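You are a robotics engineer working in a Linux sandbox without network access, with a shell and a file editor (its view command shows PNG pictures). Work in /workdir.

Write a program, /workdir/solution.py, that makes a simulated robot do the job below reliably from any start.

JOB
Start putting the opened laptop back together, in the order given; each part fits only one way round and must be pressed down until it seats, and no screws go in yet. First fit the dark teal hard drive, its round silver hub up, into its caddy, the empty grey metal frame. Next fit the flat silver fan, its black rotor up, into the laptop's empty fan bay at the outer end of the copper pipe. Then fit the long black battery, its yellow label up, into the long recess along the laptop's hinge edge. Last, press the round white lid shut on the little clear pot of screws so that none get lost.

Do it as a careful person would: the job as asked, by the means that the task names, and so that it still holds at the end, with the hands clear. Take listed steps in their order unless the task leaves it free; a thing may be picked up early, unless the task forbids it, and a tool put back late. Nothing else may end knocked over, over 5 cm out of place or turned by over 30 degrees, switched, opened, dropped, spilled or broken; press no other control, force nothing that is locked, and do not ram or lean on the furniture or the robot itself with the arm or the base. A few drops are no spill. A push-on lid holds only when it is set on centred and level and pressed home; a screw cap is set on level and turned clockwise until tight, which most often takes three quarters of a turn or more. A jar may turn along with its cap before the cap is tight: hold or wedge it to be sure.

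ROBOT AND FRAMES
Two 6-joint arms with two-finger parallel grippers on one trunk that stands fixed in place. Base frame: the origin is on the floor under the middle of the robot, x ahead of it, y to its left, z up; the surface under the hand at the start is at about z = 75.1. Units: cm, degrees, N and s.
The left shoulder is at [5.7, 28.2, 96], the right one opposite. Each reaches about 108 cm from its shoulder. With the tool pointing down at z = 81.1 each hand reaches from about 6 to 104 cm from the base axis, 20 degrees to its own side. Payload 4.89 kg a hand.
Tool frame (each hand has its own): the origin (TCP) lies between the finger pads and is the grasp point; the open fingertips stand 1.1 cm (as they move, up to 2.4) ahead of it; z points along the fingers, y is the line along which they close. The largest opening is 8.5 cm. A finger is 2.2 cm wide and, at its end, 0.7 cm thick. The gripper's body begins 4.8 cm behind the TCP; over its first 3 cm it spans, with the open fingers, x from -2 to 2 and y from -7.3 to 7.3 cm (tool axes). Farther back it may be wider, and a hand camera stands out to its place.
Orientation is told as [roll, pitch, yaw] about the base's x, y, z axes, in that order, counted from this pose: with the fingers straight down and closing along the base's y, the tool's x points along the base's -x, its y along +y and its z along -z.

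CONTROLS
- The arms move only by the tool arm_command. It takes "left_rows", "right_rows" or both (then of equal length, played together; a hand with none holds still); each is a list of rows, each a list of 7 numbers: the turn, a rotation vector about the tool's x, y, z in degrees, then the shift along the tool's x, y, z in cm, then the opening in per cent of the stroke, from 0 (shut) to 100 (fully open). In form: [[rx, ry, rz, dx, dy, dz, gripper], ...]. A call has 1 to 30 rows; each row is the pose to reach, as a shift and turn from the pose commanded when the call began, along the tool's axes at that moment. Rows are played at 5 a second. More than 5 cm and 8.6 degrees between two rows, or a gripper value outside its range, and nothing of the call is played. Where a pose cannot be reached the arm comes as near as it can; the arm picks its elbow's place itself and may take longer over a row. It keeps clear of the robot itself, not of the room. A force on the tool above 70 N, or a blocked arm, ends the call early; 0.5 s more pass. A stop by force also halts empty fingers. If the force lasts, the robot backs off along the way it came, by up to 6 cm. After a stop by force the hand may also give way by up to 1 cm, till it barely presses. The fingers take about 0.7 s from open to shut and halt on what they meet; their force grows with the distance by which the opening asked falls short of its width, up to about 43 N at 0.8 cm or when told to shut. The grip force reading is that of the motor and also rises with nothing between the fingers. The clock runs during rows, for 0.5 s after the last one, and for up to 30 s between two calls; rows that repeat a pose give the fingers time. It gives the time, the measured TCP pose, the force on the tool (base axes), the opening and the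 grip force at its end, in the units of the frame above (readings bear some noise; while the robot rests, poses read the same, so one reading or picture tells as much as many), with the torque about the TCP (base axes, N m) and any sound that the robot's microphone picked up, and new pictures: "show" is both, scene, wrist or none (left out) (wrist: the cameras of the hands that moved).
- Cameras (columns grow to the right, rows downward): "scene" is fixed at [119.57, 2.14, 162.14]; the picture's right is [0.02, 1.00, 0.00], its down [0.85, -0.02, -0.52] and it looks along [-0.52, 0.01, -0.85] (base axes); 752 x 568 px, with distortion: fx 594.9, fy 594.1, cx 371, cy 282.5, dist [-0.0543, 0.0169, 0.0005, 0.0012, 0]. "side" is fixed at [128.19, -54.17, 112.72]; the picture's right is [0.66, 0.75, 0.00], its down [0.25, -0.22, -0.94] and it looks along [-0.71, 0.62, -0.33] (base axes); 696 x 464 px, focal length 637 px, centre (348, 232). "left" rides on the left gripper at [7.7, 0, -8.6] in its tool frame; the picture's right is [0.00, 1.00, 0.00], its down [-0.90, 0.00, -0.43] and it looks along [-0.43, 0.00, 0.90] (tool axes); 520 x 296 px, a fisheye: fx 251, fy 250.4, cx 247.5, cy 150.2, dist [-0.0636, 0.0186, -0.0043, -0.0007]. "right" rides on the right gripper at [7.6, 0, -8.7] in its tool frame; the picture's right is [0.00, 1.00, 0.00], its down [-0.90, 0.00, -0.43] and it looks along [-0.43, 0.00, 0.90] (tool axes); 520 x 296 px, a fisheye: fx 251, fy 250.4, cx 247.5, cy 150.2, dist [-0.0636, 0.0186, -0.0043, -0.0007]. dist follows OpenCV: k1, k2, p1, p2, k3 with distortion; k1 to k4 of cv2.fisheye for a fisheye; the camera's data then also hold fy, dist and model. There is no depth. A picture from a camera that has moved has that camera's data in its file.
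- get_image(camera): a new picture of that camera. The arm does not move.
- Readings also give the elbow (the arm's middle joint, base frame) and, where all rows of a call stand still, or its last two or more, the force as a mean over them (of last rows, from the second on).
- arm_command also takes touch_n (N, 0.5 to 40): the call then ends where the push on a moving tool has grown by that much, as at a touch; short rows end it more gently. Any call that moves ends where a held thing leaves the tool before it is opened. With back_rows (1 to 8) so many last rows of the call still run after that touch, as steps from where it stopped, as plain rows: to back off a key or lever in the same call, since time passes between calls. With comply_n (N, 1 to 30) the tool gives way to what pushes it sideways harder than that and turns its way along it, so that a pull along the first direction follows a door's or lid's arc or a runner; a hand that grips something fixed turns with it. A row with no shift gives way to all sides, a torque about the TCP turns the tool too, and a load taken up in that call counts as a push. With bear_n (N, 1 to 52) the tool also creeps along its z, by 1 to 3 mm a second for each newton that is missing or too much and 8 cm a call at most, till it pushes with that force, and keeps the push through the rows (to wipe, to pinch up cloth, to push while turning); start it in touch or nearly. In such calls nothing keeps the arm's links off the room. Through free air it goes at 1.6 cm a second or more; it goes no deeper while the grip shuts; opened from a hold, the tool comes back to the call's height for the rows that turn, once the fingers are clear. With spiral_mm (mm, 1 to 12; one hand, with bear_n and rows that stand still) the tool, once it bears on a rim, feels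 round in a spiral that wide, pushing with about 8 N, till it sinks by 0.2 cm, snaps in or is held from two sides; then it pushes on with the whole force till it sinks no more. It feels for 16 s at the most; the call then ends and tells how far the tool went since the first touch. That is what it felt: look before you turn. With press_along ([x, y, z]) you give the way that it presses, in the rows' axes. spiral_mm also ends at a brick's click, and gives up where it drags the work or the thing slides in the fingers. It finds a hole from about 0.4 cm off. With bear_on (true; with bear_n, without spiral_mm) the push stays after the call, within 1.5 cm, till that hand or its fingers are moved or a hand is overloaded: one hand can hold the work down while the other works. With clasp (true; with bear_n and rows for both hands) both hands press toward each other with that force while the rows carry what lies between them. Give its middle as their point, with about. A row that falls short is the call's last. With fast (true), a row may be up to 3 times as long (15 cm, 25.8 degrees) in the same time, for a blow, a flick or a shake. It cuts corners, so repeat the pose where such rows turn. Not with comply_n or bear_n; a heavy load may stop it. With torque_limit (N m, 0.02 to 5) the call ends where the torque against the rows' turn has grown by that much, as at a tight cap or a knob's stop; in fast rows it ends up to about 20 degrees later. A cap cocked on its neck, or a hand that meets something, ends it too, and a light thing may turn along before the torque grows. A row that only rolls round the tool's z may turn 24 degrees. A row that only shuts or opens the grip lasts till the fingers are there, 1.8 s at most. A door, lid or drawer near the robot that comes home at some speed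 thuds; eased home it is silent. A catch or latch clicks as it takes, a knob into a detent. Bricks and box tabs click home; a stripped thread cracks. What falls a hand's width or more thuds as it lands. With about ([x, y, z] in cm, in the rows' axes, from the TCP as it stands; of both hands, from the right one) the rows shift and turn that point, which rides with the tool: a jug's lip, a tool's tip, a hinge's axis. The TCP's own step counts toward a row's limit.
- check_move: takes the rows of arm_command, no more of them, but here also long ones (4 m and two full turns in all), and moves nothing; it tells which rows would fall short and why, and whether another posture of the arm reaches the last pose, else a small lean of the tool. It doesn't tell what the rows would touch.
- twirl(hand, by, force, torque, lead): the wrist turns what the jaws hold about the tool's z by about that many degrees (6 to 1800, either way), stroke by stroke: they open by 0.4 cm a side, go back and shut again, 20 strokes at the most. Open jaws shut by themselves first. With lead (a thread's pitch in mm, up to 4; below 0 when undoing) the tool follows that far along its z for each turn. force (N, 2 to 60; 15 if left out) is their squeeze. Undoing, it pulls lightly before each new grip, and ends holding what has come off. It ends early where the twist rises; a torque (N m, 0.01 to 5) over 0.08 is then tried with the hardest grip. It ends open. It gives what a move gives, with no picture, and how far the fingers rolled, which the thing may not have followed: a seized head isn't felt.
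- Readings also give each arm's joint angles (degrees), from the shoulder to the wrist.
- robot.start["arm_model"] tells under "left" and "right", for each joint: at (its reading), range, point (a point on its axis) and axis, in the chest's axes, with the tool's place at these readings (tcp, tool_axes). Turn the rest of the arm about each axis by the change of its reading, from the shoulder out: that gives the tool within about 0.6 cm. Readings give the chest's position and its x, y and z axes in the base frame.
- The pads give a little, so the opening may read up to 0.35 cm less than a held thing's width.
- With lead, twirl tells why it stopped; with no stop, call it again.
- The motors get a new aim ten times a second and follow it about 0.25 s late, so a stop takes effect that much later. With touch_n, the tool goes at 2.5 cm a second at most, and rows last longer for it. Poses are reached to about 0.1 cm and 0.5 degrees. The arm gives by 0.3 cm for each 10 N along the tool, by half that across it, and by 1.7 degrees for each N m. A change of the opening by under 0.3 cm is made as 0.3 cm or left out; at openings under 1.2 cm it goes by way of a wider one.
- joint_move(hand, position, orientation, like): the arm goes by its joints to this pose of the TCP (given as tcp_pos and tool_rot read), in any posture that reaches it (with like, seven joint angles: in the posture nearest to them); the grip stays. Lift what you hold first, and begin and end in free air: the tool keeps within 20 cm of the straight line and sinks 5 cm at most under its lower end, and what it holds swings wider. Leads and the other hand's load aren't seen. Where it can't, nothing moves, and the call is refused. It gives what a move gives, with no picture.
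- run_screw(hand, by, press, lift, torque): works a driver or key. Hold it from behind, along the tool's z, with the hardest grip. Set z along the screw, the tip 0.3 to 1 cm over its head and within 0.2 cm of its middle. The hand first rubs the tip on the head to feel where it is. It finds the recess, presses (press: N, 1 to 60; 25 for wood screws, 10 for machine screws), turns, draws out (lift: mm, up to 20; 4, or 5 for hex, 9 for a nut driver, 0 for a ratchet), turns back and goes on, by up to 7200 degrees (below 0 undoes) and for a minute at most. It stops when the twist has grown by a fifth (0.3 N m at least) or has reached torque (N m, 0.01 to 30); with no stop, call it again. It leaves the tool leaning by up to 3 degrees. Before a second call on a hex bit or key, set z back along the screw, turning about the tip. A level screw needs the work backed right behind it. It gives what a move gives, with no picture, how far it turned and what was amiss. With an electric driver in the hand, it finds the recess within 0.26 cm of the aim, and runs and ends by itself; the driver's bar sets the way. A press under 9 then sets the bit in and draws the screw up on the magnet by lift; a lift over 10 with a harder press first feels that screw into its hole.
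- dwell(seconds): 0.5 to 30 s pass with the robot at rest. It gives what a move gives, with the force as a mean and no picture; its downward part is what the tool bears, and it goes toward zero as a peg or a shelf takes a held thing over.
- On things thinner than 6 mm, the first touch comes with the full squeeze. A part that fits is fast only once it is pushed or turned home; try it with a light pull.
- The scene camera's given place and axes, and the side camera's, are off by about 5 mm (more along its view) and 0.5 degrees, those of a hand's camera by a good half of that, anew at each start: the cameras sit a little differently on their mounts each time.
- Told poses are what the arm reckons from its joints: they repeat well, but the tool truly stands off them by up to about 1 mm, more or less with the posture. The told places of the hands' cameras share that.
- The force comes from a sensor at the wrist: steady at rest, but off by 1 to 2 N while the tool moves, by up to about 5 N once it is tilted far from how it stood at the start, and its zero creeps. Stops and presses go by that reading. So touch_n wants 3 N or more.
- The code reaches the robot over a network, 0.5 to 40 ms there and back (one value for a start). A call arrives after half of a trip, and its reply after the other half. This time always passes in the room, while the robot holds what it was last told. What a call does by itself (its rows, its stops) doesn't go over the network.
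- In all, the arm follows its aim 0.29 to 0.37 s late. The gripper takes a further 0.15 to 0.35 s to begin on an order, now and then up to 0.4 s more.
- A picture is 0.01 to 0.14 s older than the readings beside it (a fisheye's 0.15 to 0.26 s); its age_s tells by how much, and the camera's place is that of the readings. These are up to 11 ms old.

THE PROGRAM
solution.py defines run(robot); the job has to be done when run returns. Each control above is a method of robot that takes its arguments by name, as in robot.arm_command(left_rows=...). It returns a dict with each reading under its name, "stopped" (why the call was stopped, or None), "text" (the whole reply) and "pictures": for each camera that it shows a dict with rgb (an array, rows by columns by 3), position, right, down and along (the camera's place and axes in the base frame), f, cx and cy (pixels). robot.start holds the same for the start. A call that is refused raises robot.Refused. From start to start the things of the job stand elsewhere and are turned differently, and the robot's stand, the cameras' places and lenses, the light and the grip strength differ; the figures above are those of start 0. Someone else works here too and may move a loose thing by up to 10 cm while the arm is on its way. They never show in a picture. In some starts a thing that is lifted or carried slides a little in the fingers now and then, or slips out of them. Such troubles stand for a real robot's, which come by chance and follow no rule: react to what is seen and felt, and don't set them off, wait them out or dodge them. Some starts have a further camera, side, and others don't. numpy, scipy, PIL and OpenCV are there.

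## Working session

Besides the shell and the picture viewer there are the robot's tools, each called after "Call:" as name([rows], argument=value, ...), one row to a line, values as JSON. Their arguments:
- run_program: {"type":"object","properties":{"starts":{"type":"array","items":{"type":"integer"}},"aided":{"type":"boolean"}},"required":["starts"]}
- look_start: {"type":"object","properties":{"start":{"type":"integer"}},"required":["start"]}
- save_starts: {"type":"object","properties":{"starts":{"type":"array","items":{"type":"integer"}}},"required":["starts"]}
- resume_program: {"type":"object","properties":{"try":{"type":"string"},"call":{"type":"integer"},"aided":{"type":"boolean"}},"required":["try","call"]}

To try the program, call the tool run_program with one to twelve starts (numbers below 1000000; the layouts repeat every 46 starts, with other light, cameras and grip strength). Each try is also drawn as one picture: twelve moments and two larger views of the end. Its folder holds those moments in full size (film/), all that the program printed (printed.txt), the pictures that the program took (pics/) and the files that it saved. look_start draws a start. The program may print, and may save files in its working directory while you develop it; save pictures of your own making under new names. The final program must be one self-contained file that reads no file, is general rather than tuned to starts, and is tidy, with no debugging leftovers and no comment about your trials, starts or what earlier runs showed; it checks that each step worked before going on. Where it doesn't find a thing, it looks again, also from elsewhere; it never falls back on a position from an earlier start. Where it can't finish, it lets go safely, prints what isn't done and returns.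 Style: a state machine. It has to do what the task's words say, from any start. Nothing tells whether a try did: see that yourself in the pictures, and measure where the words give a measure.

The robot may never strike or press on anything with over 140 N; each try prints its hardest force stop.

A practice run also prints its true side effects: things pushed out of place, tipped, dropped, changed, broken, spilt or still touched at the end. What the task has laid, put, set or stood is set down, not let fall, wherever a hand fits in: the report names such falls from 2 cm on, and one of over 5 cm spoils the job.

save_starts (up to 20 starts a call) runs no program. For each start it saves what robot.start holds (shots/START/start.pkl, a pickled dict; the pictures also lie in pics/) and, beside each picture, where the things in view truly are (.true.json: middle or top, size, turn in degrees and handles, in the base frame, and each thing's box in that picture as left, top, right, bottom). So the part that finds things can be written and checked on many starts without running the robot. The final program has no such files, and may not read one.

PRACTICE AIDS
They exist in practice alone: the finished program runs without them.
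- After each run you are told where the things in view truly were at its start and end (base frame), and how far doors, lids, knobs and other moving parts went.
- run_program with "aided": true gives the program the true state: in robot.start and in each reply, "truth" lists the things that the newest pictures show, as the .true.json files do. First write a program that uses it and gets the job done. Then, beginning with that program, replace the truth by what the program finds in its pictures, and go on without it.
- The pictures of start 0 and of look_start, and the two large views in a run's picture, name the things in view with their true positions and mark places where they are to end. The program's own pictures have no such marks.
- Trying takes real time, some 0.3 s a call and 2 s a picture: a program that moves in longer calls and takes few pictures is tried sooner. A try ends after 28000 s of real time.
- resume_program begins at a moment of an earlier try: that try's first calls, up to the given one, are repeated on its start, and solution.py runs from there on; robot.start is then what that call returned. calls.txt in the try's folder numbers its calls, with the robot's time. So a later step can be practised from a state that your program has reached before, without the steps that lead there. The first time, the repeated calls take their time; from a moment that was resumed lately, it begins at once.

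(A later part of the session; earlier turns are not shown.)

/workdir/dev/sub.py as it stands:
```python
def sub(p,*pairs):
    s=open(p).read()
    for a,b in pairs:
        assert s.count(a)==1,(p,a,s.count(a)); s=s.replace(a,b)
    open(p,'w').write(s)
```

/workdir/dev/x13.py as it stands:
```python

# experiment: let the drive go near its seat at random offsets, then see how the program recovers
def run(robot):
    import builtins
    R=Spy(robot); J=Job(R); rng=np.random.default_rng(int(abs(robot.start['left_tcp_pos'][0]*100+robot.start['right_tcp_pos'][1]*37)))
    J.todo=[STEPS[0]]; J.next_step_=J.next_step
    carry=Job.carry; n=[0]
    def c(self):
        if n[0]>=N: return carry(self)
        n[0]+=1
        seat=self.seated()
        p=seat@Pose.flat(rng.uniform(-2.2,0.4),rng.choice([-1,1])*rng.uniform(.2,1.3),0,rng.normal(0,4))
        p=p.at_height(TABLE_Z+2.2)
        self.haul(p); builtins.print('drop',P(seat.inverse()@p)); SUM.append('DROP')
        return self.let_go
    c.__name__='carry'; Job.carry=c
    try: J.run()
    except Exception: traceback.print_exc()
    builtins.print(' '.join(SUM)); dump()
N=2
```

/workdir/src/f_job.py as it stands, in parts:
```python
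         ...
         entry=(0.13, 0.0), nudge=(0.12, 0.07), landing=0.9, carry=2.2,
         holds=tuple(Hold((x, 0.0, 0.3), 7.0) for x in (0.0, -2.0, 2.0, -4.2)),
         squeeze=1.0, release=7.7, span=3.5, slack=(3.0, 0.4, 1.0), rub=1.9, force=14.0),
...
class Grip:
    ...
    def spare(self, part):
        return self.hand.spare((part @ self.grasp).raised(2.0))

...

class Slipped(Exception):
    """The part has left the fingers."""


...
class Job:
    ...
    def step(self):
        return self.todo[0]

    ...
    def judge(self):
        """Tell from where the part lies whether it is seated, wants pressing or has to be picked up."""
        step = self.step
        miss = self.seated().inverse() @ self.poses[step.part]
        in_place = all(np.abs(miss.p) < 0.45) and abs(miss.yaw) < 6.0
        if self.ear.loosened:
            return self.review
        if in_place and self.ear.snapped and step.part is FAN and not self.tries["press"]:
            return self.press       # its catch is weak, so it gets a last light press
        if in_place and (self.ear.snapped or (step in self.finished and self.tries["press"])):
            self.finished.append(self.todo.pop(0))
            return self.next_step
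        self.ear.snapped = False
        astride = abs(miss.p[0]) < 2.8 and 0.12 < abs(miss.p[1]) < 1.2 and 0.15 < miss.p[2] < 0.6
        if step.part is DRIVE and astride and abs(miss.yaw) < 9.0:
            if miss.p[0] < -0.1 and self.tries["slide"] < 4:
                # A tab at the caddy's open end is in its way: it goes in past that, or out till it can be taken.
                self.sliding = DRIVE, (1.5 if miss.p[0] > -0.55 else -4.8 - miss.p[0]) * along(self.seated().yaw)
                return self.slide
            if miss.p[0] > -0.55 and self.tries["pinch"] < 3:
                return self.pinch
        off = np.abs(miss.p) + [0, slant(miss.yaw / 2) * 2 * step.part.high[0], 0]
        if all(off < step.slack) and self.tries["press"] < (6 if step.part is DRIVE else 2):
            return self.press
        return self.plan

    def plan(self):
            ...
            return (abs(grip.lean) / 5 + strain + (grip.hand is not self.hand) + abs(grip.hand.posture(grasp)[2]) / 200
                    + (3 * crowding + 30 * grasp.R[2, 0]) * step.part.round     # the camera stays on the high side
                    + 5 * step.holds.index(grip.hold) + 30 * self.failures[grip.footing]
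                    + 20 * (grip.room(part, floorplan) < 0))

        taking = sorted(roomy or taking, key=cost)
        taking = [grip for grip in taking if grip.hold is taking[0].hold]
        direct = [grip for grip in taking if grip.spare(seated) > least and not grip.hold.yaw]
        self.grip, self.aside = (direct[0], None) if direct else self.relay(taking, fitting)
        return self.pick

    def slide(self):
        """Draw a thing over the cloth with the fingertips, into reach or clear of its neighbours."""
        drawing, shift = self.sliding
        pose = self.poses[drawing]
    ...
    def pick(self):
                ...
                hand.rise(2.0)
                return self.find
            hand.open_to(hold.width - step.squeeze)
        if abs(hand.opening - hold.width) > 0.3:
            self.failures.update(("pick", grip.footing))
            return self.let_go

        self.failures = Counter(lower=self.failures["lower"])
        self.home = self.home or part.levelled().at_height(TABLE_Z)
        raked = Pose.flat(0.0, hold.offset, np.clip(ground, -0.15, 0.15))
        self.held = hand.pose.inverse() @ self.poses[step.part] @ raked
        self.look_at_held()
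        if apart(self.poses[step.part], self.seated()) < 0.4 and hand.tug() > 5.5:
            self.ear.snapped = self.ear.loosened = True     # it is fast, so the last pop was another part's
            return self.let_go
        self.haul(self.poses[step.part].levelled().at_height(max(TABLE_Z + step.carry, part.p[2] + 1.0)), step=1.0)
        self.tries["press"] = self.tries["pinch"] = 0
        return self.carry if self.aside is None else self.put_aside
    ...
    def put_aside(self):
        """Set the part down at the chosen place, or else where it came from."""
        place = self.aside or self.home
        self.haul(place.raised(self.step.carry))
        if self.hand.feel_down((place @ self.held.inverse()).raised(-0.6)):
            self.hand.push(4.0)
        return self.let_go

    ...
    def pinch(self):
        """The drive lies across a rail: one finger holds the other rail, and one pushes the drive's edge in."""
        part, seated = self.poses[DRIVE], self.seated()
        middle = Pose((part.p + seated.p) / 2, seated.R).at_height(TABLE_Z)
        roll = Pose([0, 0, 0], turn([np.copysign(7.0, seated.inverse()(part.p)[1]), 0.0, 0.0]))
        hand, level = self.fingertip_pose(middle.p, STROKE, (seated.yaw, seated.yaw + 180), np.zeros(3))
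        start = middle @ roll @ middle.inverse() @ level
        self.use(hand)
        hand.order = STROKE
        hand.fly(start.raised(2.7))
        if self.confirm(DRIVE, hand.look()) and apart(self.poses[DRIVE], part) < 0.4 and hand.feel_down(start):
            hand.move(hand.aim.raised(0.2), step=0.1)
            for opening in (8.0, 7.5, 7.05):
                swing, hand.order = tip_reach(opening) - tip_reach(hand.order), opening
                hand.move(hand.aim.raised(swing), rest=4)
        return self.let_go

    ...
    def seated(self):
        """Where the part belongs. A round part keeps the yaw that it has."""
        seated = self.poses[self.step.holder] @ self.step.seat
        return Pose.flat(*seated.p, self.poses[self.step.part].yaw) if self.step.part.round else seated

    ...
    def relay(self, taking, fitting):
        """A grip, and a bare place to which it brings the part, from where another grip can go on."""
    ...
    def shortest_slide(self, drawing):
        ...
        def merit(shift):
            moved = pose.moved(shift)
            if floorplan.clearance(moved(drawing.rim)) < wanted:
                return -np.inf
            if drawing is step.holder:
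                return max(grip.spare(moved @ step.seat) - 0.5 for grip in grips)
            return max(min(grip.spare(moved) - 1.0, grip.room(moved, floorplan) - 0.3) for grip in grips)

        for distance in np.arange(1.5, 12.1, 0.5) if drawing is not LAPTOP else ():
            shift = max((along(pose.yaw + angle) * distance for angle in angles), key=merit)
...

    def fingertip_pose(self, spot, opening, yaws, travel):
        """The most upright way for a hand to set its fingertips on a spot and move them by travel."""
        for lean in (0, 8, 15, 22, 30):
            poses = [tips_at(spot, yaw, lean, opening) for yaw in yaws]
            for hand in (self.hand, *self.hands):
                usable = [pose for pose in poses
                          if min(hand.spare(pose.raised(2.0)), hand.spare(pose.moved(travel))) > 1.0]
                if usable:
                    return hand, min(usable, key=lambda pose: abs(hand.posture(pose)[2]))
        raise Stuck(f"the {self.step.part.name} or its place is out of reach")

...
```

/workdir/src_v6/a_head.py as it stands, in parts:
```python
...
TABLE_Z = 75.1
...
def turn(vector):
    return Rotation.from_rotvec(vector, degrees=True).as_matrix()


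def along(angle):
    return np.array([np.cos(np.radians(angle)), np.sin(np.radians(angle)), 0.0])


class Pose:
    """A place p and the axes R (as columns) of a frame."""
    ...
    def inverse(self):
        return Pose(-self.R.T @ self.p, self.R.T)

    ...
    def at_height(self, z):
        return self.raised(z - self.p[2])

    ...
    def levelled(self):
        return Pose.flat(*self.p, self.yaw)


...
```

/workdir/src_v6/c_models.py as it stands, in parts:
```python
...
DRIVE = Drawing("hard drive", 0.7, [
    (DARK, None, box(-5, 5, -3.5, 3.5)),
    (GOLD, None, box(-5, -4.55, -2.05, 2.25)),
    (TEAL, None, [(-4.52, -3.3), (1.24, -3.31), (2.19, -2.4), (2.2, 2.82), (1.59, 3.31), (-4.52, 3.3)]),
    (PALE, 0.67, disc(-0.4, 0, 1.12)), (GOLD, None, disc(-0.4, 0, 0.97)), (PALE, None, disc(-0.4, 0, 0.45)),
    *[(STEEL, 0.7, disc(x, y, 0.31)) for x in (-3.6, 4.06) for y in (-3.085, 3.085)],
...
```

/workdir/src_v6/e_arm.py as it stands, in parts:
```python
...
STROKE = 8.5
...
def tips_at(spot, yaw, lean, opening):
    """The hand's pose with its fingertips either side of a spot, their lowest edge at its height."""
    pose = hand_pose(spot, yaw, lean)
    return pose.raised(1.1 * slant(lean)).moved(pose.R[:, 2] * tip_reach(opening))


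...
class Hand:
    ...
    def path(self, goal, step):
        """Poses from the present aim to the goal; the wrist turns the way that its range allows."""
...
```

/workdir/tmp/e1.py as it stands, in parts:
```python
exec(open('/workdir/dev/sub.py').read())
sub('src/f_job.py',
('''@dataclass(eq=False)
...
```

```bash
cd /workdir && python - <<'E'
import sys; sys.path.insert(0,'dev')
from sub import sub
sub('src/f_job.py',
("""        astride = abs(miss.p[0]) < 2.8 and 0.12 < abs(miss.p[1]) < 1.2 and 0.15 < miss.p[2] < 0.6
        if step.part is DRIVE and astride and abs(miss.yaw) < 9.0:
            if miss.p[0] < -0.1 and self.tries["slide"] < 4:
""","""        astride = abs(miss.p[0]) < 2.5 and 0.12 < abs(overhang(miss)) < 1.6 and 0.15 < miss.p[2] < 0.6
        if step.part is DRIVE and astride and abs(miss.yaw) < 9.0:
            if miss.p[0] < -0.1 and self.tries["slide"] < 3:
"""),
("else -4.8 - miss.p[0])","else -4.4 - miss.p[0])"),
("(0.0, -2.0, 2.0, -4.2)","(0.0, -2.0, 2.0, -4.6)"),
('''class Slipped(Exception):''','''def overhang(miss):
    """How far a part that is off its seat is shifted and tipped up toward the seat's left side."""
    return miss.p[1] + 2.0 * miss.R[2, 1]


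class Slipped(Exception):'''),
("""        middle = Pose((part.p + seated.p) / 2, seated.R).at_height(TABLE_Z)
        roll = Pose([0, 0, 0], turn([np.copysign(7.0, seated.inverse()(part.p)[1]), 0.0, 0.0]))
        hand, level = self.fingertip_pose(middle.p, STROKE, (seated.yaw, seated.yaw + 180), np.zeros(3))
        start = middle @ roll @ middle.inverse() @ level
""","""        middle = np.r_[(part.p + seated.p)[:2] / 2, TABLE_Z]
        roll = np.copysign(7.0, overhang(seated.inverse() @ part)) * along(seated.yaw)
        hand, start = self.fingertip_pose(middle, STROKE, (seated.yaw, seated.yaw + 180), np.zeros(3), roll)
"""),
("""    def fingertip_pose(self, spot, opening, yaws, travel):
        \"\"\"The most upright way for a hand to set its fingertips on a spot and move them by travel.\"\"\"
        for lean in (0, 8, 15, 22, 30):
            poses = [tips_at(spot, yaw, lean, opening) for yaw in yaws]
""","""    def fingertip_pose(self, spot, opening, yaws, travel, roll=(0.0, 0.0, 0.0)):
        \"\"\"The most upright way for a hand to set its fingertips on a spot and move them by travel.\"\"\"
        for lean in (0, 8, 15, 22, 30):
            poses = [Pose(spot, turn(roll)) @ tips_at(np.zeros(3), yaw, lean, opening) for yaw in yaws]
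"""),
("""        self.grip, self.aside = (direct[0], None) if direct else self.relay(taking, fitting)
""","""        self.grip, self.aside = (direct[0], None) if direct else self.relay(taking, fitting)
        if part.p[2] <= TABLE_Z:
            self.home = part
        elif self.home is None or self.grip.spare(self.home) < 0:
            self.home = self.aside or self.relay([self.grip], fitting)[1]
"""),
("""        self.home = self.home or part.levelled().at_height(TABLE_Z)
""",""),
('''"""Set the part down at the chosen place, or else where it came from."""''','''"""Set the part down at the chosen place, or else at the bare place that was kept for it."""'''),
)
E
cat src/a_head.py; grep -n "def recognise" -A34 src/d_see.py
```

```text
"""Put the hard drive, the fan and the battery back in place and shut the pot of screws.

Every thing is known by a small drawing of its top side. A drawing is searched for in a
picture, then fitted to the picture's edges, which gives the thing's pose. A state machine
takes each part round the same states:

    find -> judge -> plan -> pick -> carry -> lower -> let_go -> find
              |        |       |
              |        |       +-> put_aside (to take it another way) -> let_go
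              |        +-> slide (into reach, or clear of a neighbour) -> find
              +-> press, or pinch a drive that lies across its caddy's rail -> find
              +-> next_step, once the part was heard to snap and is seen in its seat

Units are cm, degrees and N; poses are in the robot's base frame.
"""
import re
from collections import Counter
from contextlib import suppress
from dataclasses import dataclass
from functools import cached_property
from itertools import product

import cv2
import numpy as np
from scipy.ndimage import gaussian_filter1d
from scipy.spatial.transform import Rotation

UP = np.array([0.0, 0.0, 1.0])
FLIP = np.diag([-1.0, 1.0, -1.0])
TABLE_Z = 75.1
TABLE_AREA = ((31.0, 108.0), (-35.0, 40.0))


# ------------------------------------------------------------------ geometry

def wrap(angle):
    return (angle + 180.0) % 360.0 - 180.0


def turn(vector):
    return Rotation.from_rotvec(vector, degrees=True).as_matrix()


def along(angle):
    return np.array([np.cos(np.radians(angle)), np.sin(np.radians(angle)), 0.0])


class Pose:
    """A place p and the axes R (as columns) of a frame."""

    def __init__(self, p, R):
        self.p, self.R = np.array(p, float), np.array(R, float)

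    @staticmethod
    def flat(x, y, z=0.0, yaw=0.0):
        return Pose([x, y, z], turn(UP * yaw))

    def __matmul__(self, other):
        return Pose(self.p + self.R @ other.p, self.R @ other.R)

    def __call__(self, points):
        return np.asarray(points, float) @ self.R.T + self.p

    def inverse(self):
        return Pose(-self.R.T @ self.p, self.R.T)

    def moved(self, shift):
        return Pose(self.p + shift, self.R)

    def raised(self, height):
        return self.moved(UP * height)

    def at_height(self, z):
        return self.raised(z - self.p[2])

    def nudged(self, step):
        """The pose shifted by step[:3] and turned by step[3:], both along its own axes."""
        return self @ Pose(step[:3], turn(step[3:]))

    @property
    def yaw(self):
        return float(np.degrees(np.arctan2(self.R[1, 0] - self.R[0, 1], self.R[0, 0] + self.R[1, 1])))

    def levelled(self):
        return Pose.flat(*self.p, self.yaw)


def slant(angle):
    return float(np.sin(np.radians(abs(angle))))


def apart(a, b):
    """The level distance between two poses."""
    return float(np.linalg.norm((a.p - b.p)[:2]))

237:def recognise(drawing, view, guesses, loose):
238-    """The best sighting of a thing near the guesses, or None. A loose thing may lie on top of another."""
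239-    area = [(centre - 11.0, centre + 11.0) for centre in guesses[0].p[:2]]
240-    found = [pose for height in ((0.0, 1.5) if loose else (0.0,))
241-             for _, pose in search(drawing, view, area, TABLE_Z + height, 2)]
242-    sightings = []
243-    for pose in guesses + found:
244-        if loose:
245-            sighting = fit_drawing(drawing, pose, [view], LOOSE, (12, 8, 5, 3, 2))
246-            pose = sighting.pose
247-        if not loose or pose.p[2] < TABLE_Z + 0.4:
248-            flat = fit_drawing(drawing, pose.levelled().at_height(TABLE_Z), [view])
249-            sighting = sighting if loose and sighting.fit > flat.fit + 0.08 else flat
250-        sightings.append(sighting)
251-    best = max(sightings, key=lambda sighting: sighting.fit * min(sighting.shown, 0.5))
252-    return best if best.fit > (GOOD_FIT if drawing is CADDY else SURE_FIT) and best.shown > 0.2 else None
253-
254-
255-class Floorplan:
256-    """How far each place on the table is from the things that lie there, but for one of them."""
257-    GRAIN = 0.25
258-
259-    def __init__(self, views, poses, but):
260-        xs, ys = (np.arange(low, high, self.GRAIN) for low, high in TABLE_AREA)
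261-        points = np.dstack(np.meshgrid(xs, ys) + (np.full((len(ys), len(xs)), TABLE_Z),))
262-        self.corner = points[0, 0, :2]
263-        taken = np.zeros(points.shape[:2], np.uint8)
264-        for view in views:
265-            taken |= view.shows(points) & (sample(view.cloth, view.project(points)) < 0.5)
266-        own = [self.cells(poses[but](but.rim)).round().astype(np.int32)]
267-        cv2.fillPoly(taken, own, 0)
268-        cv2.polylines(taken, own, True, 0, 6)
269-        taken = cv2.morphologyEx(taken, cv2.MORPH_OPEN, np.ones((3, 3), np.uint8))
270-        for drawing, pose in poses.items():
271-            if drawing is not but:
```

```bash
cd /workdir && sed -i 's/abs(overhang(miss)) < 1.6/abs(overhang(miss)) < 1.45/' src/f_job.py && ./mk.sh dev/x13.py && echo ok
```

```text
ok
```

Call:
run_program(starts=[153,161,155,160,151,139,140,162])

```text
start 153: the program ran to its end; ended at 284 s after 189 calls; force stops 0; side effects: caddy was pushed out of place; picture: runs/059_start153/film.png
truly, at the start (base frame, cm): drive caddy middle [88.6, -2.4, 75.4], turned 128.0 degrees; opened laptop middle [54.6, 8.3, 76.5], turned -89.0 degrees; screw pot middle [65.3, -14.0, 76.1], turned -90.0 degrees; screw pot lid middle [62.0, -23.0, 75.4], turned -90.0 degrees; toothbrush middle [59.9, -13.3, 75.8], turned 23.0 degrees; 4 GB memory module middle [60.9, 16.2, 76.6], turned -89.0 degrees; solid state drive middle [80.5, -38.0, 75.4], turned -98.0 degrees; copper heat sink middle [52.3, 19.5, 76.6], turned -89.0 degrees; wireless card middle [51.8, 13.1, 76.7], turned -89.0 degrees; laptop screen lid middle [54.7, 8.3, 75.3], turned to -0.0 degrees (shut 0.0, open 130.0); laptop battery middle [73.6, 6.4, 75.5], turned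 -90.0 degrees; hard drive middle [84.0, 13.0, 75.4], turned 0.0 degrees; 8 GB memory module middle [87.0, -45.0, 75.2], turned -78.0 degrees; steel parts dish middle [95.0, 28.0, 76.6], turned -90.0 degrees
truly, at the end (base frame, cm): drive caddy middle [84.7, -10.8, 75.4], turned 135.0 degrees; opened laptop middle [54.6, 8.3, 76.5], turned -89.0 degrees; screw pot middle [65.3, -14.0, 76.1], turned -90.0 degrees; copper heat sink middle [52.3, 19.5, 76.6], turned -89.0 degrees; screw pot lid middle [62.0, -23.0, 75.4], turned -90.0 degrees; wireless card middle [51.8, 13.1, 76.7], turned -89.0 degrees
truly, parts that move: laptop screen lid turns from 0 (shut) to 130 (open) degrees: -0 at the start, -0 to -0 on the way, -0 at the end; fan rotor turns from 0 (shut) to 360 (open) degrees: 0 at the start, 0 to 0 on the way, 0 at the end
drop (-2.19 0.55 2.14 | 0.68 t0.0)
drop (-0.27 0.95 2.14 | 3.29 t0.0)
hard drive f p DROP g f SLIDE f SLIDE f p shut f p1 DROP g f p c l g f P f

start 161: the program ran to its end; ended at 373 s after 215 calls; force stops 0; side effects: none; picture: runs/059_start161/film.png
truly, at the start (base frame, cm): drive caddy middle [92.4, -5.5, 75.4], turned 121.0 degrees; opened laptop middle [49.6, 13.3, 76.5], turned -89.0 degrees; screw pot middle [60.3, -9.0, 76.1], turned -90.0 degrees; 4 GB memory module middle [55.9, 21.2, 76.6], turned -89.0 degrees; copper heat sink middle [47.3, 24.5, 76.6], turned -89.0 degrees; solid state drive middle [75.5, -33.0, 75.4], turned -98.0 degrees; screw pot lid middle [57.0, -18.0, 75.4], turned -90.0 degrees; wireless card middle [46.8, 18.1, 76.7], turned -89.0 degrees; 8 GB memory module middle [82.0, -40.0, 75.2], turned -78.0 degrees; laptop screen lid middle [49.7, 13.3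, 75.3], turned to -0.0 degrees (shut 0.0, open 130.0); toothbrush middle [54.9, -8.3, 75.8], turned 23.0 degrees; laptop battery middle [68.6, 11.4, 75.5], turned -90.0 degrees; hard drive middle [79.0, 18.0, 75.4], turned 0.0 degrees; steel parts dish middle [90.0, 33.0, 76.6], turned -90.0 degrees; laptop charging plug middle [96.5, -28.9, 75.5], turned 0.0 degrees
truly, at the end (base frame, cm): drive caddy middle [89.6, -8.3, 75.4], turned 113.0 degrees; opened laptop middle [49.6, 13.3, 76.5], turned -89.0 degrees; screw pot middle [60.3, -9.0, 76.1], turned -90.0 degrees; copper heat sink middle [47.3, 24.5, 76.6], turned -89.0 degrees; 4 GB memory module middle [55.9, 21.2, 76.6], turned -89.0 degrees; wireless card middle [46.8, 18.1, 76.7], turned -89.0 degrees; screw pot lid middle [57.0, -18.0, 75.4], turned -90.0 degrees; solid state drive middle [75.5, -33.0, 75.4], turned -98.0 degrees; laptop screen lid middle [49.7, 13.3, 75.3], turned to -0.0 degrees (shut 0.0, open 130.0); laptop charger cord middle [74.3, -72.2, 77.6]
truly, parts that move: laptop screen lid turns from 0 (shut) to 130 (open) degrees: -0 at the start, -0 to -0 on the way, -0 at the end; fan rotor turns from 0 (shut) to 360 (open) degrees: 0 at the start, 0 to 0 on the way, 0 at the end
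drop (-1.29 -1.28 2.14 | 5.96 t0.0)
drop (0.27 1.13 2.14 | -1.50 t0.0)
hard drive f SLIDE f p ASIDE g f p DROP g f SLIDE f SLIDE f p g f p3 SHORT SHORT SHORT DROP g f PINCH g f P f

start 155: the program ran to its end; ended at 441 s after 293 calls; force stops 0; side effects: none; picture: runs/059_start155/film.png
truly, at the start (base frame, cm): drive caddy middle [94.0, -6.7, 75.4], turned 57.0 degrees; opened laptop middle [54.6, 13.3, 76.5], turned -89.0 degrees; screw pot middle [65.3, -9.0, 76.1], turned -90.0 degrees; 4 GB memory module middle [60.9, 21.2, 76.6], turned -89.0 degrees; copper heat sink middle [52.3, 24.5, 76.6], turned -89.0 degrees; solid state drive middle [80.5, -33.0, 75.4], turned -98.0 degrees; wireless card middle [51.8, 18.1, 76.7], turned -89.0 degrees; laptop screen lid middle [54.7, 13.3, 75.3], turned to -0.0 degrees (shut 0.0, open 130.0); 8 GB memory module middle [87.0, -40.0, 75.2], turned -78.0 degrees; screw pot lid middle [62.0, -18.0, 75.4], turned -90.0 degrees; laptop battery middle [73.6, 11.4, 75.5], turned -90.0 degrees; hard drive middle [84.0, 18.0, 75.4], turned 0.0 degrees; toothbrush middle [59.9, -8.3, 75.8], turned 23.0 degrees; laptop charging plug middle [101.5, -28.9, 75.5], turned 0.0 degrees; steel parts dish middle [95.0, 33.0, 76.6], turned -90.0 degrees; charger lead middle [102.9, -49.9, 75.3]
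truly, at the end (base frame, cm): drive caddy middle [93.7, -6.7, 75.4], turned 61.0 degrees; opened laptop middle [54.6, 13.3, 76.5], turned -89.0 degrees; screw pot middle [65.3, -9.0, 76.1], turned -90.0 degrees; copper heat sink middle [52.3, 24.5, 76.6], turned -89.0 degrees; wireless card middle [51.8, 18.1, 76.7], turned -89.0 degrees; 4 GB memory module middle [60.9, 21.2, 76.6], turned -89.0 degrees; screw pot lid middle [62.0, -18.0, 75.4], turned -90.0 degrees
truly, parts that move: laptop screen lid turns from 0 (shut) to 130 (open) degrees: -0 at the start, -0 to -0 on the way, -0 at the end; fan rotor turns from 0 (shut) to 360 (open) degrees: 0 at the start, 0 to 0 on the way, 0 at the end
drop (-0.86 -0.98 2.14 | 2.89 t0.0)
drop (-1.48 1.12 2.14 | 8.47 t0.0)
hard drive f p ASIDE g f p DROP g f SLIDE f SLIDE f p g f p3 shut f p1 DROP g f SLIDE f p g f p3 shut f p1 g f p2 c l g f P f

start 160: the program ran to its end; ended at 158 s after 91 calls; force stops 0; side effects: none; picture: runs/059_start160/film.png
truly, at the start (base frame, cm): drive caddy middle [81.5, -12.4, 75.4], turned 167.0 degrees; opened laptop middle [54.6, 13.3, 76.5], turned -89.0 degrees; screw pot middle [65.3, -9.0, 76.1], turned -90.0 degrees; screw pot lid middle [62.0, -18.0, 75.4], turned -90.0 degrees; copper heat sink middle [52.3, 24.5, 76.6], turned -89.0 degrees; toothbrush middle [59.9, -8.3, 75.8], turned 23.0 degrees; 4 GB memory module middle [60.9, 21.2, 76.6], turned -89.0 degrees; wireless card middle [51.8, 18.1, 76.7], turned -89.0 degrees; laptop screen lid middle [54.7, 13.3, 75.3], turned to -0.0 degrees (shut 0.0, open 130.0); solid state drive middle [80.5, -33.0, 75.4], turned -98.0 degrees; laptop battery middle [73.6, 11.4, 75.5], turned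 -90.0 degrees; hard drive middle [84.0, 18.0, 75.4], turned 0.0 degrees; 8 GB memory module middle [87.0, -40.0, 75.2], turned -78.0 degrees; steel parts dish middle [95.0, 33.0, 76.6], turned -90.0 degrees
truly, at the end (base frame, cm): drive caddy middle [81.4, -12.7, 75.4], turned 167.0 degrees; opened laptop middle [54.6, 13.3, 76.5], turned -89.0 degrees; screw pot middle [65.3, -9.0, 76.1], turned -90.0 degrees; copper heat sink middle [52.3, 24.5, 76.6], turned -89.0 degrees; wireless card middle [51.8, 18.1, 76.7], turned -89.0 degrees; 4 GB memory module middle [60.9, 21.2, 76.6], turned -89.0 degrees; screw pot lid middle [62.0, -18.0, 75.4], turned -90.0 degrees
truly, parts that move: laptop screen lid turns from 0 (shut) to 130 (open) degrees: -0 at the start, -0 to -0 on the way, -0 at the end; fan rotor turns from 0 (shut) to 360 (open) degrees: 0 at the start, 0 to 0 on the way, 0 at the end
drop (0.03 0.48 2.14 | 1.19 t0.0)
hard drive f p DROP g f PINCH g f P f

start 151: the program ran to its end; ended at 477 s after 340 calls; force stops 0; side effects: none; picture: runs/059_start151/film.png
truly, at the start (base frame, cm): drive caddy middle [77.2, -5.9, 75.4], turned -7.0 degrees; opened laptop middle [54.6, 18.3, 76.5], turned -89.0 degrees; screw pot middle [65.3, -4.0, 76.1], turned -90.0 degrees; screw pot lid middle [62.0, -13.0, 75.4], turned -90.0 degrees; wireless card middle [51.8, 23.1, 76.7], turned -89.0 degrees; copper heat sink middle [52.3, 29.5, 76.6], turned -89.0 degrees; 4 GB memory module middle [60.9, 26.2, 76.6], turned -89.0 degrees; toothbrush middle [59.9, -3.3, 75.8], turned 23.0 degrees; laptop screen lid middle [54.7, 18.3, 75.3], turned to -0.0 degrees (shut 0.0, open 130.0); laptop battery middle [73.6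, 16.4, 75.5], turned -90.0 degrees; solid state drive middle [80.5, -28.0, 75.4], turned -98.0 degrees; hard drive middle [84.0, 23.0, 75.4], turned 0.0 degrees
truly, at the end (base frame, cm): drive caddy middle [72.5, -5.4, 75.4], turned -8.0 degrees; opened laptop middle [54.6, 18.3, 76.5], turned -89.0 degrees; screw pot middle [63.1, -4.1, 76.1], turned -94.0 degrees; copper heat sink middle [52.3, 29.5, 76.6], turned -89.0 degrees; wireless card middle [51.8, 23.1, 76.7], turned -89.0 degrees; 4 GB memory module middle [60.9, 26.2, 76.6], turned -89.0 degrees; laptop screen lid middle [54.7, 18.3, 75.3], turned to -0.0 degrees (shut 0.0, open 130.0)
truly, parts that move: laptop screen lid turns from 0 (shut) to 130 (open) degrees: -0 at the start, -0 to -0 on the way, -0 at the end; fan rotor turns from 0 (shut) to 360 (open) degrees: 0 at the start, 0 to 0 on the way, 0 at the end
drop (-0.82 0.90 2.14 | 0.37 t0.0)
drop (-0.74 -0.47 2.14 | 0.57 t0.0)
hard drive f p DROP g f SLIDE f p g f p3 DROP g f SLIDE f SLIDE f p g f p2 shut f p1 g f p shut f SLIDE f p shut f p2 shut f p1 g f p shut f SLIDE f p c l g f P f

start 139: the program ran to its end; ended at 266 s after 176 calls; force stops 0; side effects: none; picture: runs/059_start139/film.png
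truly, at the start (base frame, cm): drive caddy middle [87.8, -0.8, 75.4], turned 87.0 degrees; opened laptop middle [54.6, 8.3, 76.5], turned -89.0 degrees; screw pot middle [65.3, -14.0, 76.1], turned -90.0 degrees; 4 GB memory module middle [60.9, 16.2, 76.6], turned -89.0 degrees; screw pot lid middle [62.0, -23.0, 75.4], turned -90.0 degrees; solid state drive middle [80.5, -38.0, 75.4], turned -98.0 degrees; hard drive middle [84.0, 13.0, 75.4], turned 0.0 degrees; copper heat sink middle [52.3, 19.5, 76.6], turned -89.0 degrees; laptop battery middle [73.6, 6.4, 75.5], turned -90.0 degrees; wireless card middle [51.8, 13.1, 76.7], turned -89.0 degrees; toothbrush middle [59.9, -13.3, 75.8], turned 23.0 degrees; laptop screen lid middle [54.7, 8.3, 75.3], turned to -0.0 degrees (shut 0.0, open 130.0); steel parts dish middle [95.0, 28.0, 76.6], turned -90.0 degrees; 8 GB memory module middle [87.0, -45.0, 75.2], turned -78.0 degrees; fan rotor middle [96.0, 11.0, 75.4], turned to 0.0 degrees (shut 0.0, open 360.0); laptop fan middle [96.6, 10.8, 75.4], turned -90.0 degrees
truly, at the end (base frame, cm): drive caddy middle [87.8, -1.1, 75.4], turned 87.0 degrees; opened laptop middle [54.6, 8.3, 76.5], turned -89.0 degrees; screw pot middle [65.3, -14.0, 76.1], turned -90.0 degrees; copper heat sink middle [52.3, 19.5, 76.6], turned -89.0 degrees; heat sink screw middle [55.4, 19.3, 76.7], turned -89.0 degrees; screw pot lid middle [62.0, -23.0, 75.4], turned -90.0 degrees; wireless card screw middle [50.3, 13.0, 76.6], turned -89.0 degrees
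truly, parts that move: laptop screen lid turns from 0 (shut) to 130 (open) degrees: -0 at the start, -0 to -0 on the way, -0 at the end; fan rotor turns from 0 (shut) to 360 (open) degrees: 0 at the start, 0 to 0 on the way, 0 at the end
drop (-2.14 0.26 2.14 | 6.86 t0.0)
drop (-1.69 -0.97 2.14 | 3.06 t0.0)
hard drive f p DROP g f p DROP g f SLIDE f SLIDE f p g f p3 c l g f P f

start 140: the program ran to its end; ended at 285 s after 196 calls; force stops 0; side effects: none; picture: runs/059_start140/film.png
truly, at the start (base frame, cm): drive caddy middle [81.5, 9.5, 75.4], turned 156.0 degrees; opened laptop middle [49.6, 18.3, 76.5], turned -89.0 degrees; screw pot middle [60.3, -4.0, 76.1], turned -90.0 degrees; solid state drive middle [75.5, -28.0, 75.4], turned -98.0 degrees; screw pot lid middle [57.0, -13.0, 75.4], turned -90.0 degrees; 8 GB memory module middle [82.0, -35.0, 75.2], turned -78.0 degrees; toothbrush middle [54.9, -3.3, 75.8], turned 23.0 degrees; 4 GB memory module middle [55.9, 26.2, 76.6], turned -89.0 degrees; copper heat sink middle [47.3, 29.5, 76.6], turned -89.0 degrees; steel parts dish middle [90.0, 38.0, 76.6], turned -90.0 degrees; hard drive middle [79.0, 23.0, 75.4], turned 0.0 degrees; laptop battery middle [68.6, 16.4, 75.5], turned -90.0 degrees; wireless card middle [46.8, 23.1, 76.7], turned -89.0 degrees; laptop charging plug middle [96.5, -23.9, 75.5], turned 0.0 degrees; laptop screen lid middle [49.7, 18.3, 75.3], turned to -0.0 degrees (shut 0.0, open 130.0); fan rotor middle [91.0, 21.0, 75.4], turned to 0.0 degrees (shut 0.0, open 360.0)
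truly, at the end (base frame, cm): drive caddy middle [82.1, 8.5, 75.4], turned 156.0 degrees; opened laptop middle [49.6, 18.3, 76.5], turned -89.0 degrees; screw pot middle [60.3, -4.0, 76.1], turned -90.0 degrees; copper heat sink middle [47.3, 29.5, 76.6], turned -89.0 degrees; wireless card middle [46.8, 23.1, 76.7], turned -89.0 degrees; 4 GB memory module middle [55.9, 26.2, 76.6], turned -89.0 degrees; laptop screen lid middle [49.7, 18.3, 75.3], turned to -0.0 degrees (shut 0.0, open 130.0); laptop charger cord middle [74.3, -67.2, 77.6]
truly, parts that move: laptop screen lid turns from 0 (shut) to 130 (open) degrees: -0 at the start, -0 to -0 on the way, -0 at the end; fan rotor turns from 0 (shut) to 360 (open) degrees: 0 at the start, 0 to 0 on the way, 0 at the end
drop (-1.46 0.71 2.14 | -2.66 t0.0)
drop (-2.13 -0.43 2.14 | -2.36 t0.0)
hard drive f p DROP g f SLIDE f p shut f p2 shut f p3 DROP g f p c SLIP f p c l g f P f

start 162: the program ran to its end; ended at 211 s after 130 calls; force stops 0; side effects: none; picture: runs/059_start162/film.png
truly, at the start (base frame, cm): drive caddy middle [84.0, -12.3, 75.4], turned 77.0 degrees; opened laptop middle [49.6, 18.3, 76.5], turned -89.0 degrees; screw pot middle [60.3, -4.0, 76.1], turned -90.0 degrees; solid state drive middle [75.5, -28.0, 75.4], turned -98.0 degrees; screw pot lid middle [57.0, -13.0, 75.4], turned -90.0 degrees; 8 GB memory module middle [82.0, -35.0, 75.2], turned -78.0 degrees; toothbrush middle [54.9, -3.3, 75.8], turned 23.0 degrees; 4 GB memory module middle [55.9, 26.2, 76.6], turned -89.0 degrees; laptop charging plug middle [96.5, -23.9, 75.5], turned 0.0 degrees; copper heat sink middle [47.3, 29.5, 76.6], turned -89.0 degrees; hard drive middle [79.0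, 23.0, 75.4], turned 0.0 degrees; heat sink screw middle [50.3, 24.2, 76.7], turned -89.0 degrees; caddy screw middle [90.0, 36.0, 76.3], turned -90.0 degrees; steel parts dish middle [90.0, 38.0, 76.6], turned -90.0 degrees; laptop battery middle [68.6, 16.4, 75.5], turned -90.0 degrees; wireless card middle [46.8, 23.1, 76.7], turned -89.0 degrees
truly, at the end (base frame, cm): drive caddy middle [85.0, -12.0, 75.4], turned 76.0 degrees; opened laptop middle [49.6, 18.3, 76.5], turned -89.0 degrees; screw pot middle [60.3, -4.0, 76.1], turned -90.0 degrees; copper heat sink middle [47.3, 29.5, 76.6], turned -89.0 degrees; wireless card middle [46.8, 23.1, 76.7], turned -89.0 degrees; 4 GB memory module middle [55.9, 26.2, 76.6], turned -89.0 degrees; laptop screen lid middle [49.7, 18.3, 75.3], turned to -0.0 degrees (shut 0.0, open 130.0); laptop charger cord middle [74.3, -67.2, 77.6]
truly, parts that move: laptop screen lid turns from 0 (shut) to 130 (open) degrees: -0 at the start, -0 to -0 on the way, -0 at the end; fan rotor turns from 0 (shut) to 360 (open) degrees: 0 at the start, 0 to 0 on the way, 0 at the end
drop (-0.19 -0.49 2.14 | 4.45 t0.0)
hard drive f p ASIDE g f p DROP g f SLIDE f PINCH g f P f
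```

```bash
cd /workdir && for r in 059_start153 059_start151; do echo "== $r"; grep -E "JUDGE|REC caddy|SLIDE|PINCH|PRESS|PICK|LET_GO" runs/$r/trace.txt | sed -E 's/ hard drive \[(left|right)\]/ \1/; s/ snapped False//; s/ fit.*//' | cut -c1-120 | head -42; done
```

```text
== 059_start153
     v5 REC caddy (88.50 -2.30 75.10 | 127.86 t0.0)
t40 c20 JUDGE left miss (15.41 -5.85 -0.06 | -127.81 t0.0)
t40 c20 PICK left left hold 0 0 -10 spare 3.6 1.2 aside None
t65 c35 LET_GO left held (0.15 0.05 -2.14 | -0.23 t9.9) w 6.96 miss (-2.05 0.63 2.23 | 0.39 t0.2)
     v10 REC caddy (88.42 -2.35 75.10 | 127.66 t0.0)
t77 c43 JUDGE left miss (-2.06 0.52 0.35 | -0.25 t6.1)
t77 c43 SLIDE left 
     v16 REC caddy (89.09 -3.38 75.10 | 127.55 t0.0)
t121 c70 JUDGE right miss (-2.68 0.44 0.40 | 0.46 t6.7)
t121 c70 SLIDE right 
     v19 REC caddy (88.85 -10.65 75.10 | 127.61 t0.0)
     v20 REC caddy (88.84 -10.68 75.10 | 127.55 t0.0)
t148 c88 JUDGE right miss (-2.71 0.53 0.41 | 0.59 t6.7)
t152 c91 PICK right right hold 0 180 10 spare 0.7 3.8 aside None
t167 c101 LET_GO right held None w 6.05
     v25 REC caddy (87.86 -11.77 75.10 | 130.21 t0.0)
t179 c110 JUDGE right miss (-2.80 0.28 0.52 | -4.42 t5.9)
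t179 c110 PICK right right hold 1 180 0 spare 0.7 3.1 aside None
t197 c123 LET_GO right held (-1.97 0.06 -2.04 | -179.80 t0.2) w 6.96 miss (-0.26 1.03 2.07 | 3.39 t0.2)
     v30 REC caddy (85.03 -10.38 75.10 | 134.83 t0.0)
     v31 REC caddy (85.05 -10.36 75.10 | 134.89 t0.0)
t210 c134 JUDGE right miss (-3.17 0.01 0.46 | 0.59 t5.5)
t210 c134 PICK right right hold 0 180 0 spare 5.8 6.0 aside None
t248 c163 LET_GO right held (0.06 0.04 -1.96 | 179.79 t0.1) w 7.01 miss (0.18 0.07 0.39 | 0.08 t0.1)
     v39 REC caddy (84.69 -10.66 75.10 | 135.11 t0.0)
t259 c172 JUDGE right miss (0.22 0.05 -0.06 | -0.22 t0.0)
t259 c172 PRESS right 
     v42 REC caddy (84.66 -10.61 75.10 | 135.12 t0.0)
t277 c186 JUDGE right miss (-0.01 0.02 -0.06 | -0.27 t0.0) snapped True
== 059_start151
     v5 REC caddy (77.23 -5.89 75.10 | -6.40 t0.0)
t42 c20 JUDGE left miss (4.06 29.45 -0.06 | 6.40 t0.0)
t42 c20 PICK left left hold 0 0 0 spare 11.1 6.0 aside None
t64 c34 LET_GO left held (0.01 -0.00 -2.02 | 0.05 t0.4) w 6.97 miss (-0.77 0.89 2.09 | 0.55 t0.2)
     v10 REC caddy (77.23 -5.85 75.10 | -6.57 t0.0)
t73 c42 JUDGE left miss (-0.76 0.84 0.40 | 0.36 t6.0)
t73 c42 SLIDE left 
     v13 REC caddy (77.02 -5.90 75.10 | -7.28 t0.0)
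t94 c56 JUDGE left miss (-3.17 0.66 0.38 | 1.86 t6.8)
t94 c56 PICK left left hold 0 0 0 spare 7.5 6.1 aside None
t100 c61 LET_GO left held None w 8.16
     v16 REC caddy (77.01 -5.79 75.10 | -7.28 t0.0)
t111 c70 JUDGE left miss (-3.14 0.64 0.40 | 1.79 t6.8)
t111 c70 PICK left left hold 3 0 0 spare 11.4 10.3 aside None
t130 c83 LET_GO left held (4.50 -0.01 -1.99 | 0.04 t0.1) w 7.0 miss (-0.74 -0.47 2.05 | 0.83 t0.2)
     v21 REC caddy (77.00 -5.85 75.10 | -7.05 t0.0)
t141 c92 JUDGE left miss (-0.73 -0.43 0.46 | 1.75 t5.7)
t141 c92 SLIDE left 
     v24 REC caddy (73.59 -5.46 75.10 | -7.03 t0.0)
     v25 REC caddy (73.59 -5.45 75.10 | -7.06 t0.0)
t164 c109 JUDGE left miss (-0.76 -0.43 0.40 | 1.81 t5.9)
t164 c109 SLIDE left 
     v28 REC caddy (73.30 -5.39 75.10 | -7.15 t0.0)
t184 c123 JUDGE left miss (-1.73 -0.48 0.39 | 1.58 t5.5)
t184 c123 PICK left left hold 0 0 0 spare 11.9 9.5 aside None
t192 c128 LET_GO left held None w 8.13
     v31 REC caddy (73.30 -5.46 75.10 | -7.11 t0.0)
t202 c137 JUDGE left miss (-1.72 -0.49 0.36 | 1.59 t6.0)
t202 c137 PICK left left hold 2 0 0 spare 10.2 7.7 aside None
t214 c145 LET_GO left held None w 6.09
     v35 REC caddy (73.33 -5.53 75.10 | -7.37 t0.0)
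t226 c154 JUDGE left miss (-1.75 -0.43 0.39 | 2.18 t6.0)
t226 c154 PICK left left hold 1 0 0 spare 13.7 11.2 aside None
t233 c159 LET_GO left held None w 8.13
     v38 REC caddy (73.38 -5.61 75.10 | -6.92 t0.0)
t243 c168 JUDGE left miss (-1.76 -0.44 0.38 | 2.20 t5.8)
t243 c168 PICK left left hold 0 0 0 spare 11.8 9.3 aside None
t257 c177 LET_GO left held None w 6.09
     v42 REC caddy (73.38 -6.09 75.10 | -6.43 t0.0)
t268 c186 JUDGE left miss (-1.76 -0.42 0.44 | 2.76 t5.3)
t268 c186 SLIDE left 
     v45 REC caddy (72.66 -5.75 75.10 | -7.25 t0.0)
```

```bash
cd /workdir && python - <<'E'
import sys; sys.path.insert(0,'dev')
from sub import sub
sub('src/f_job.py',
("""                return max(grip.spare(moved @ step.seat) - 0.5 for grip in grips)
""","""                return max(grip.spare(moved @ step.seat) - 0.5 for grip in grips)
            if pose.p[2] > TABLE_Z:         # what it lies on may come along
                return max(grip.spare(moved) - 1.0 for grip in grips)
"""))
E
./mk.sh && cp -r src src_v7
```

```text
(no output)
```

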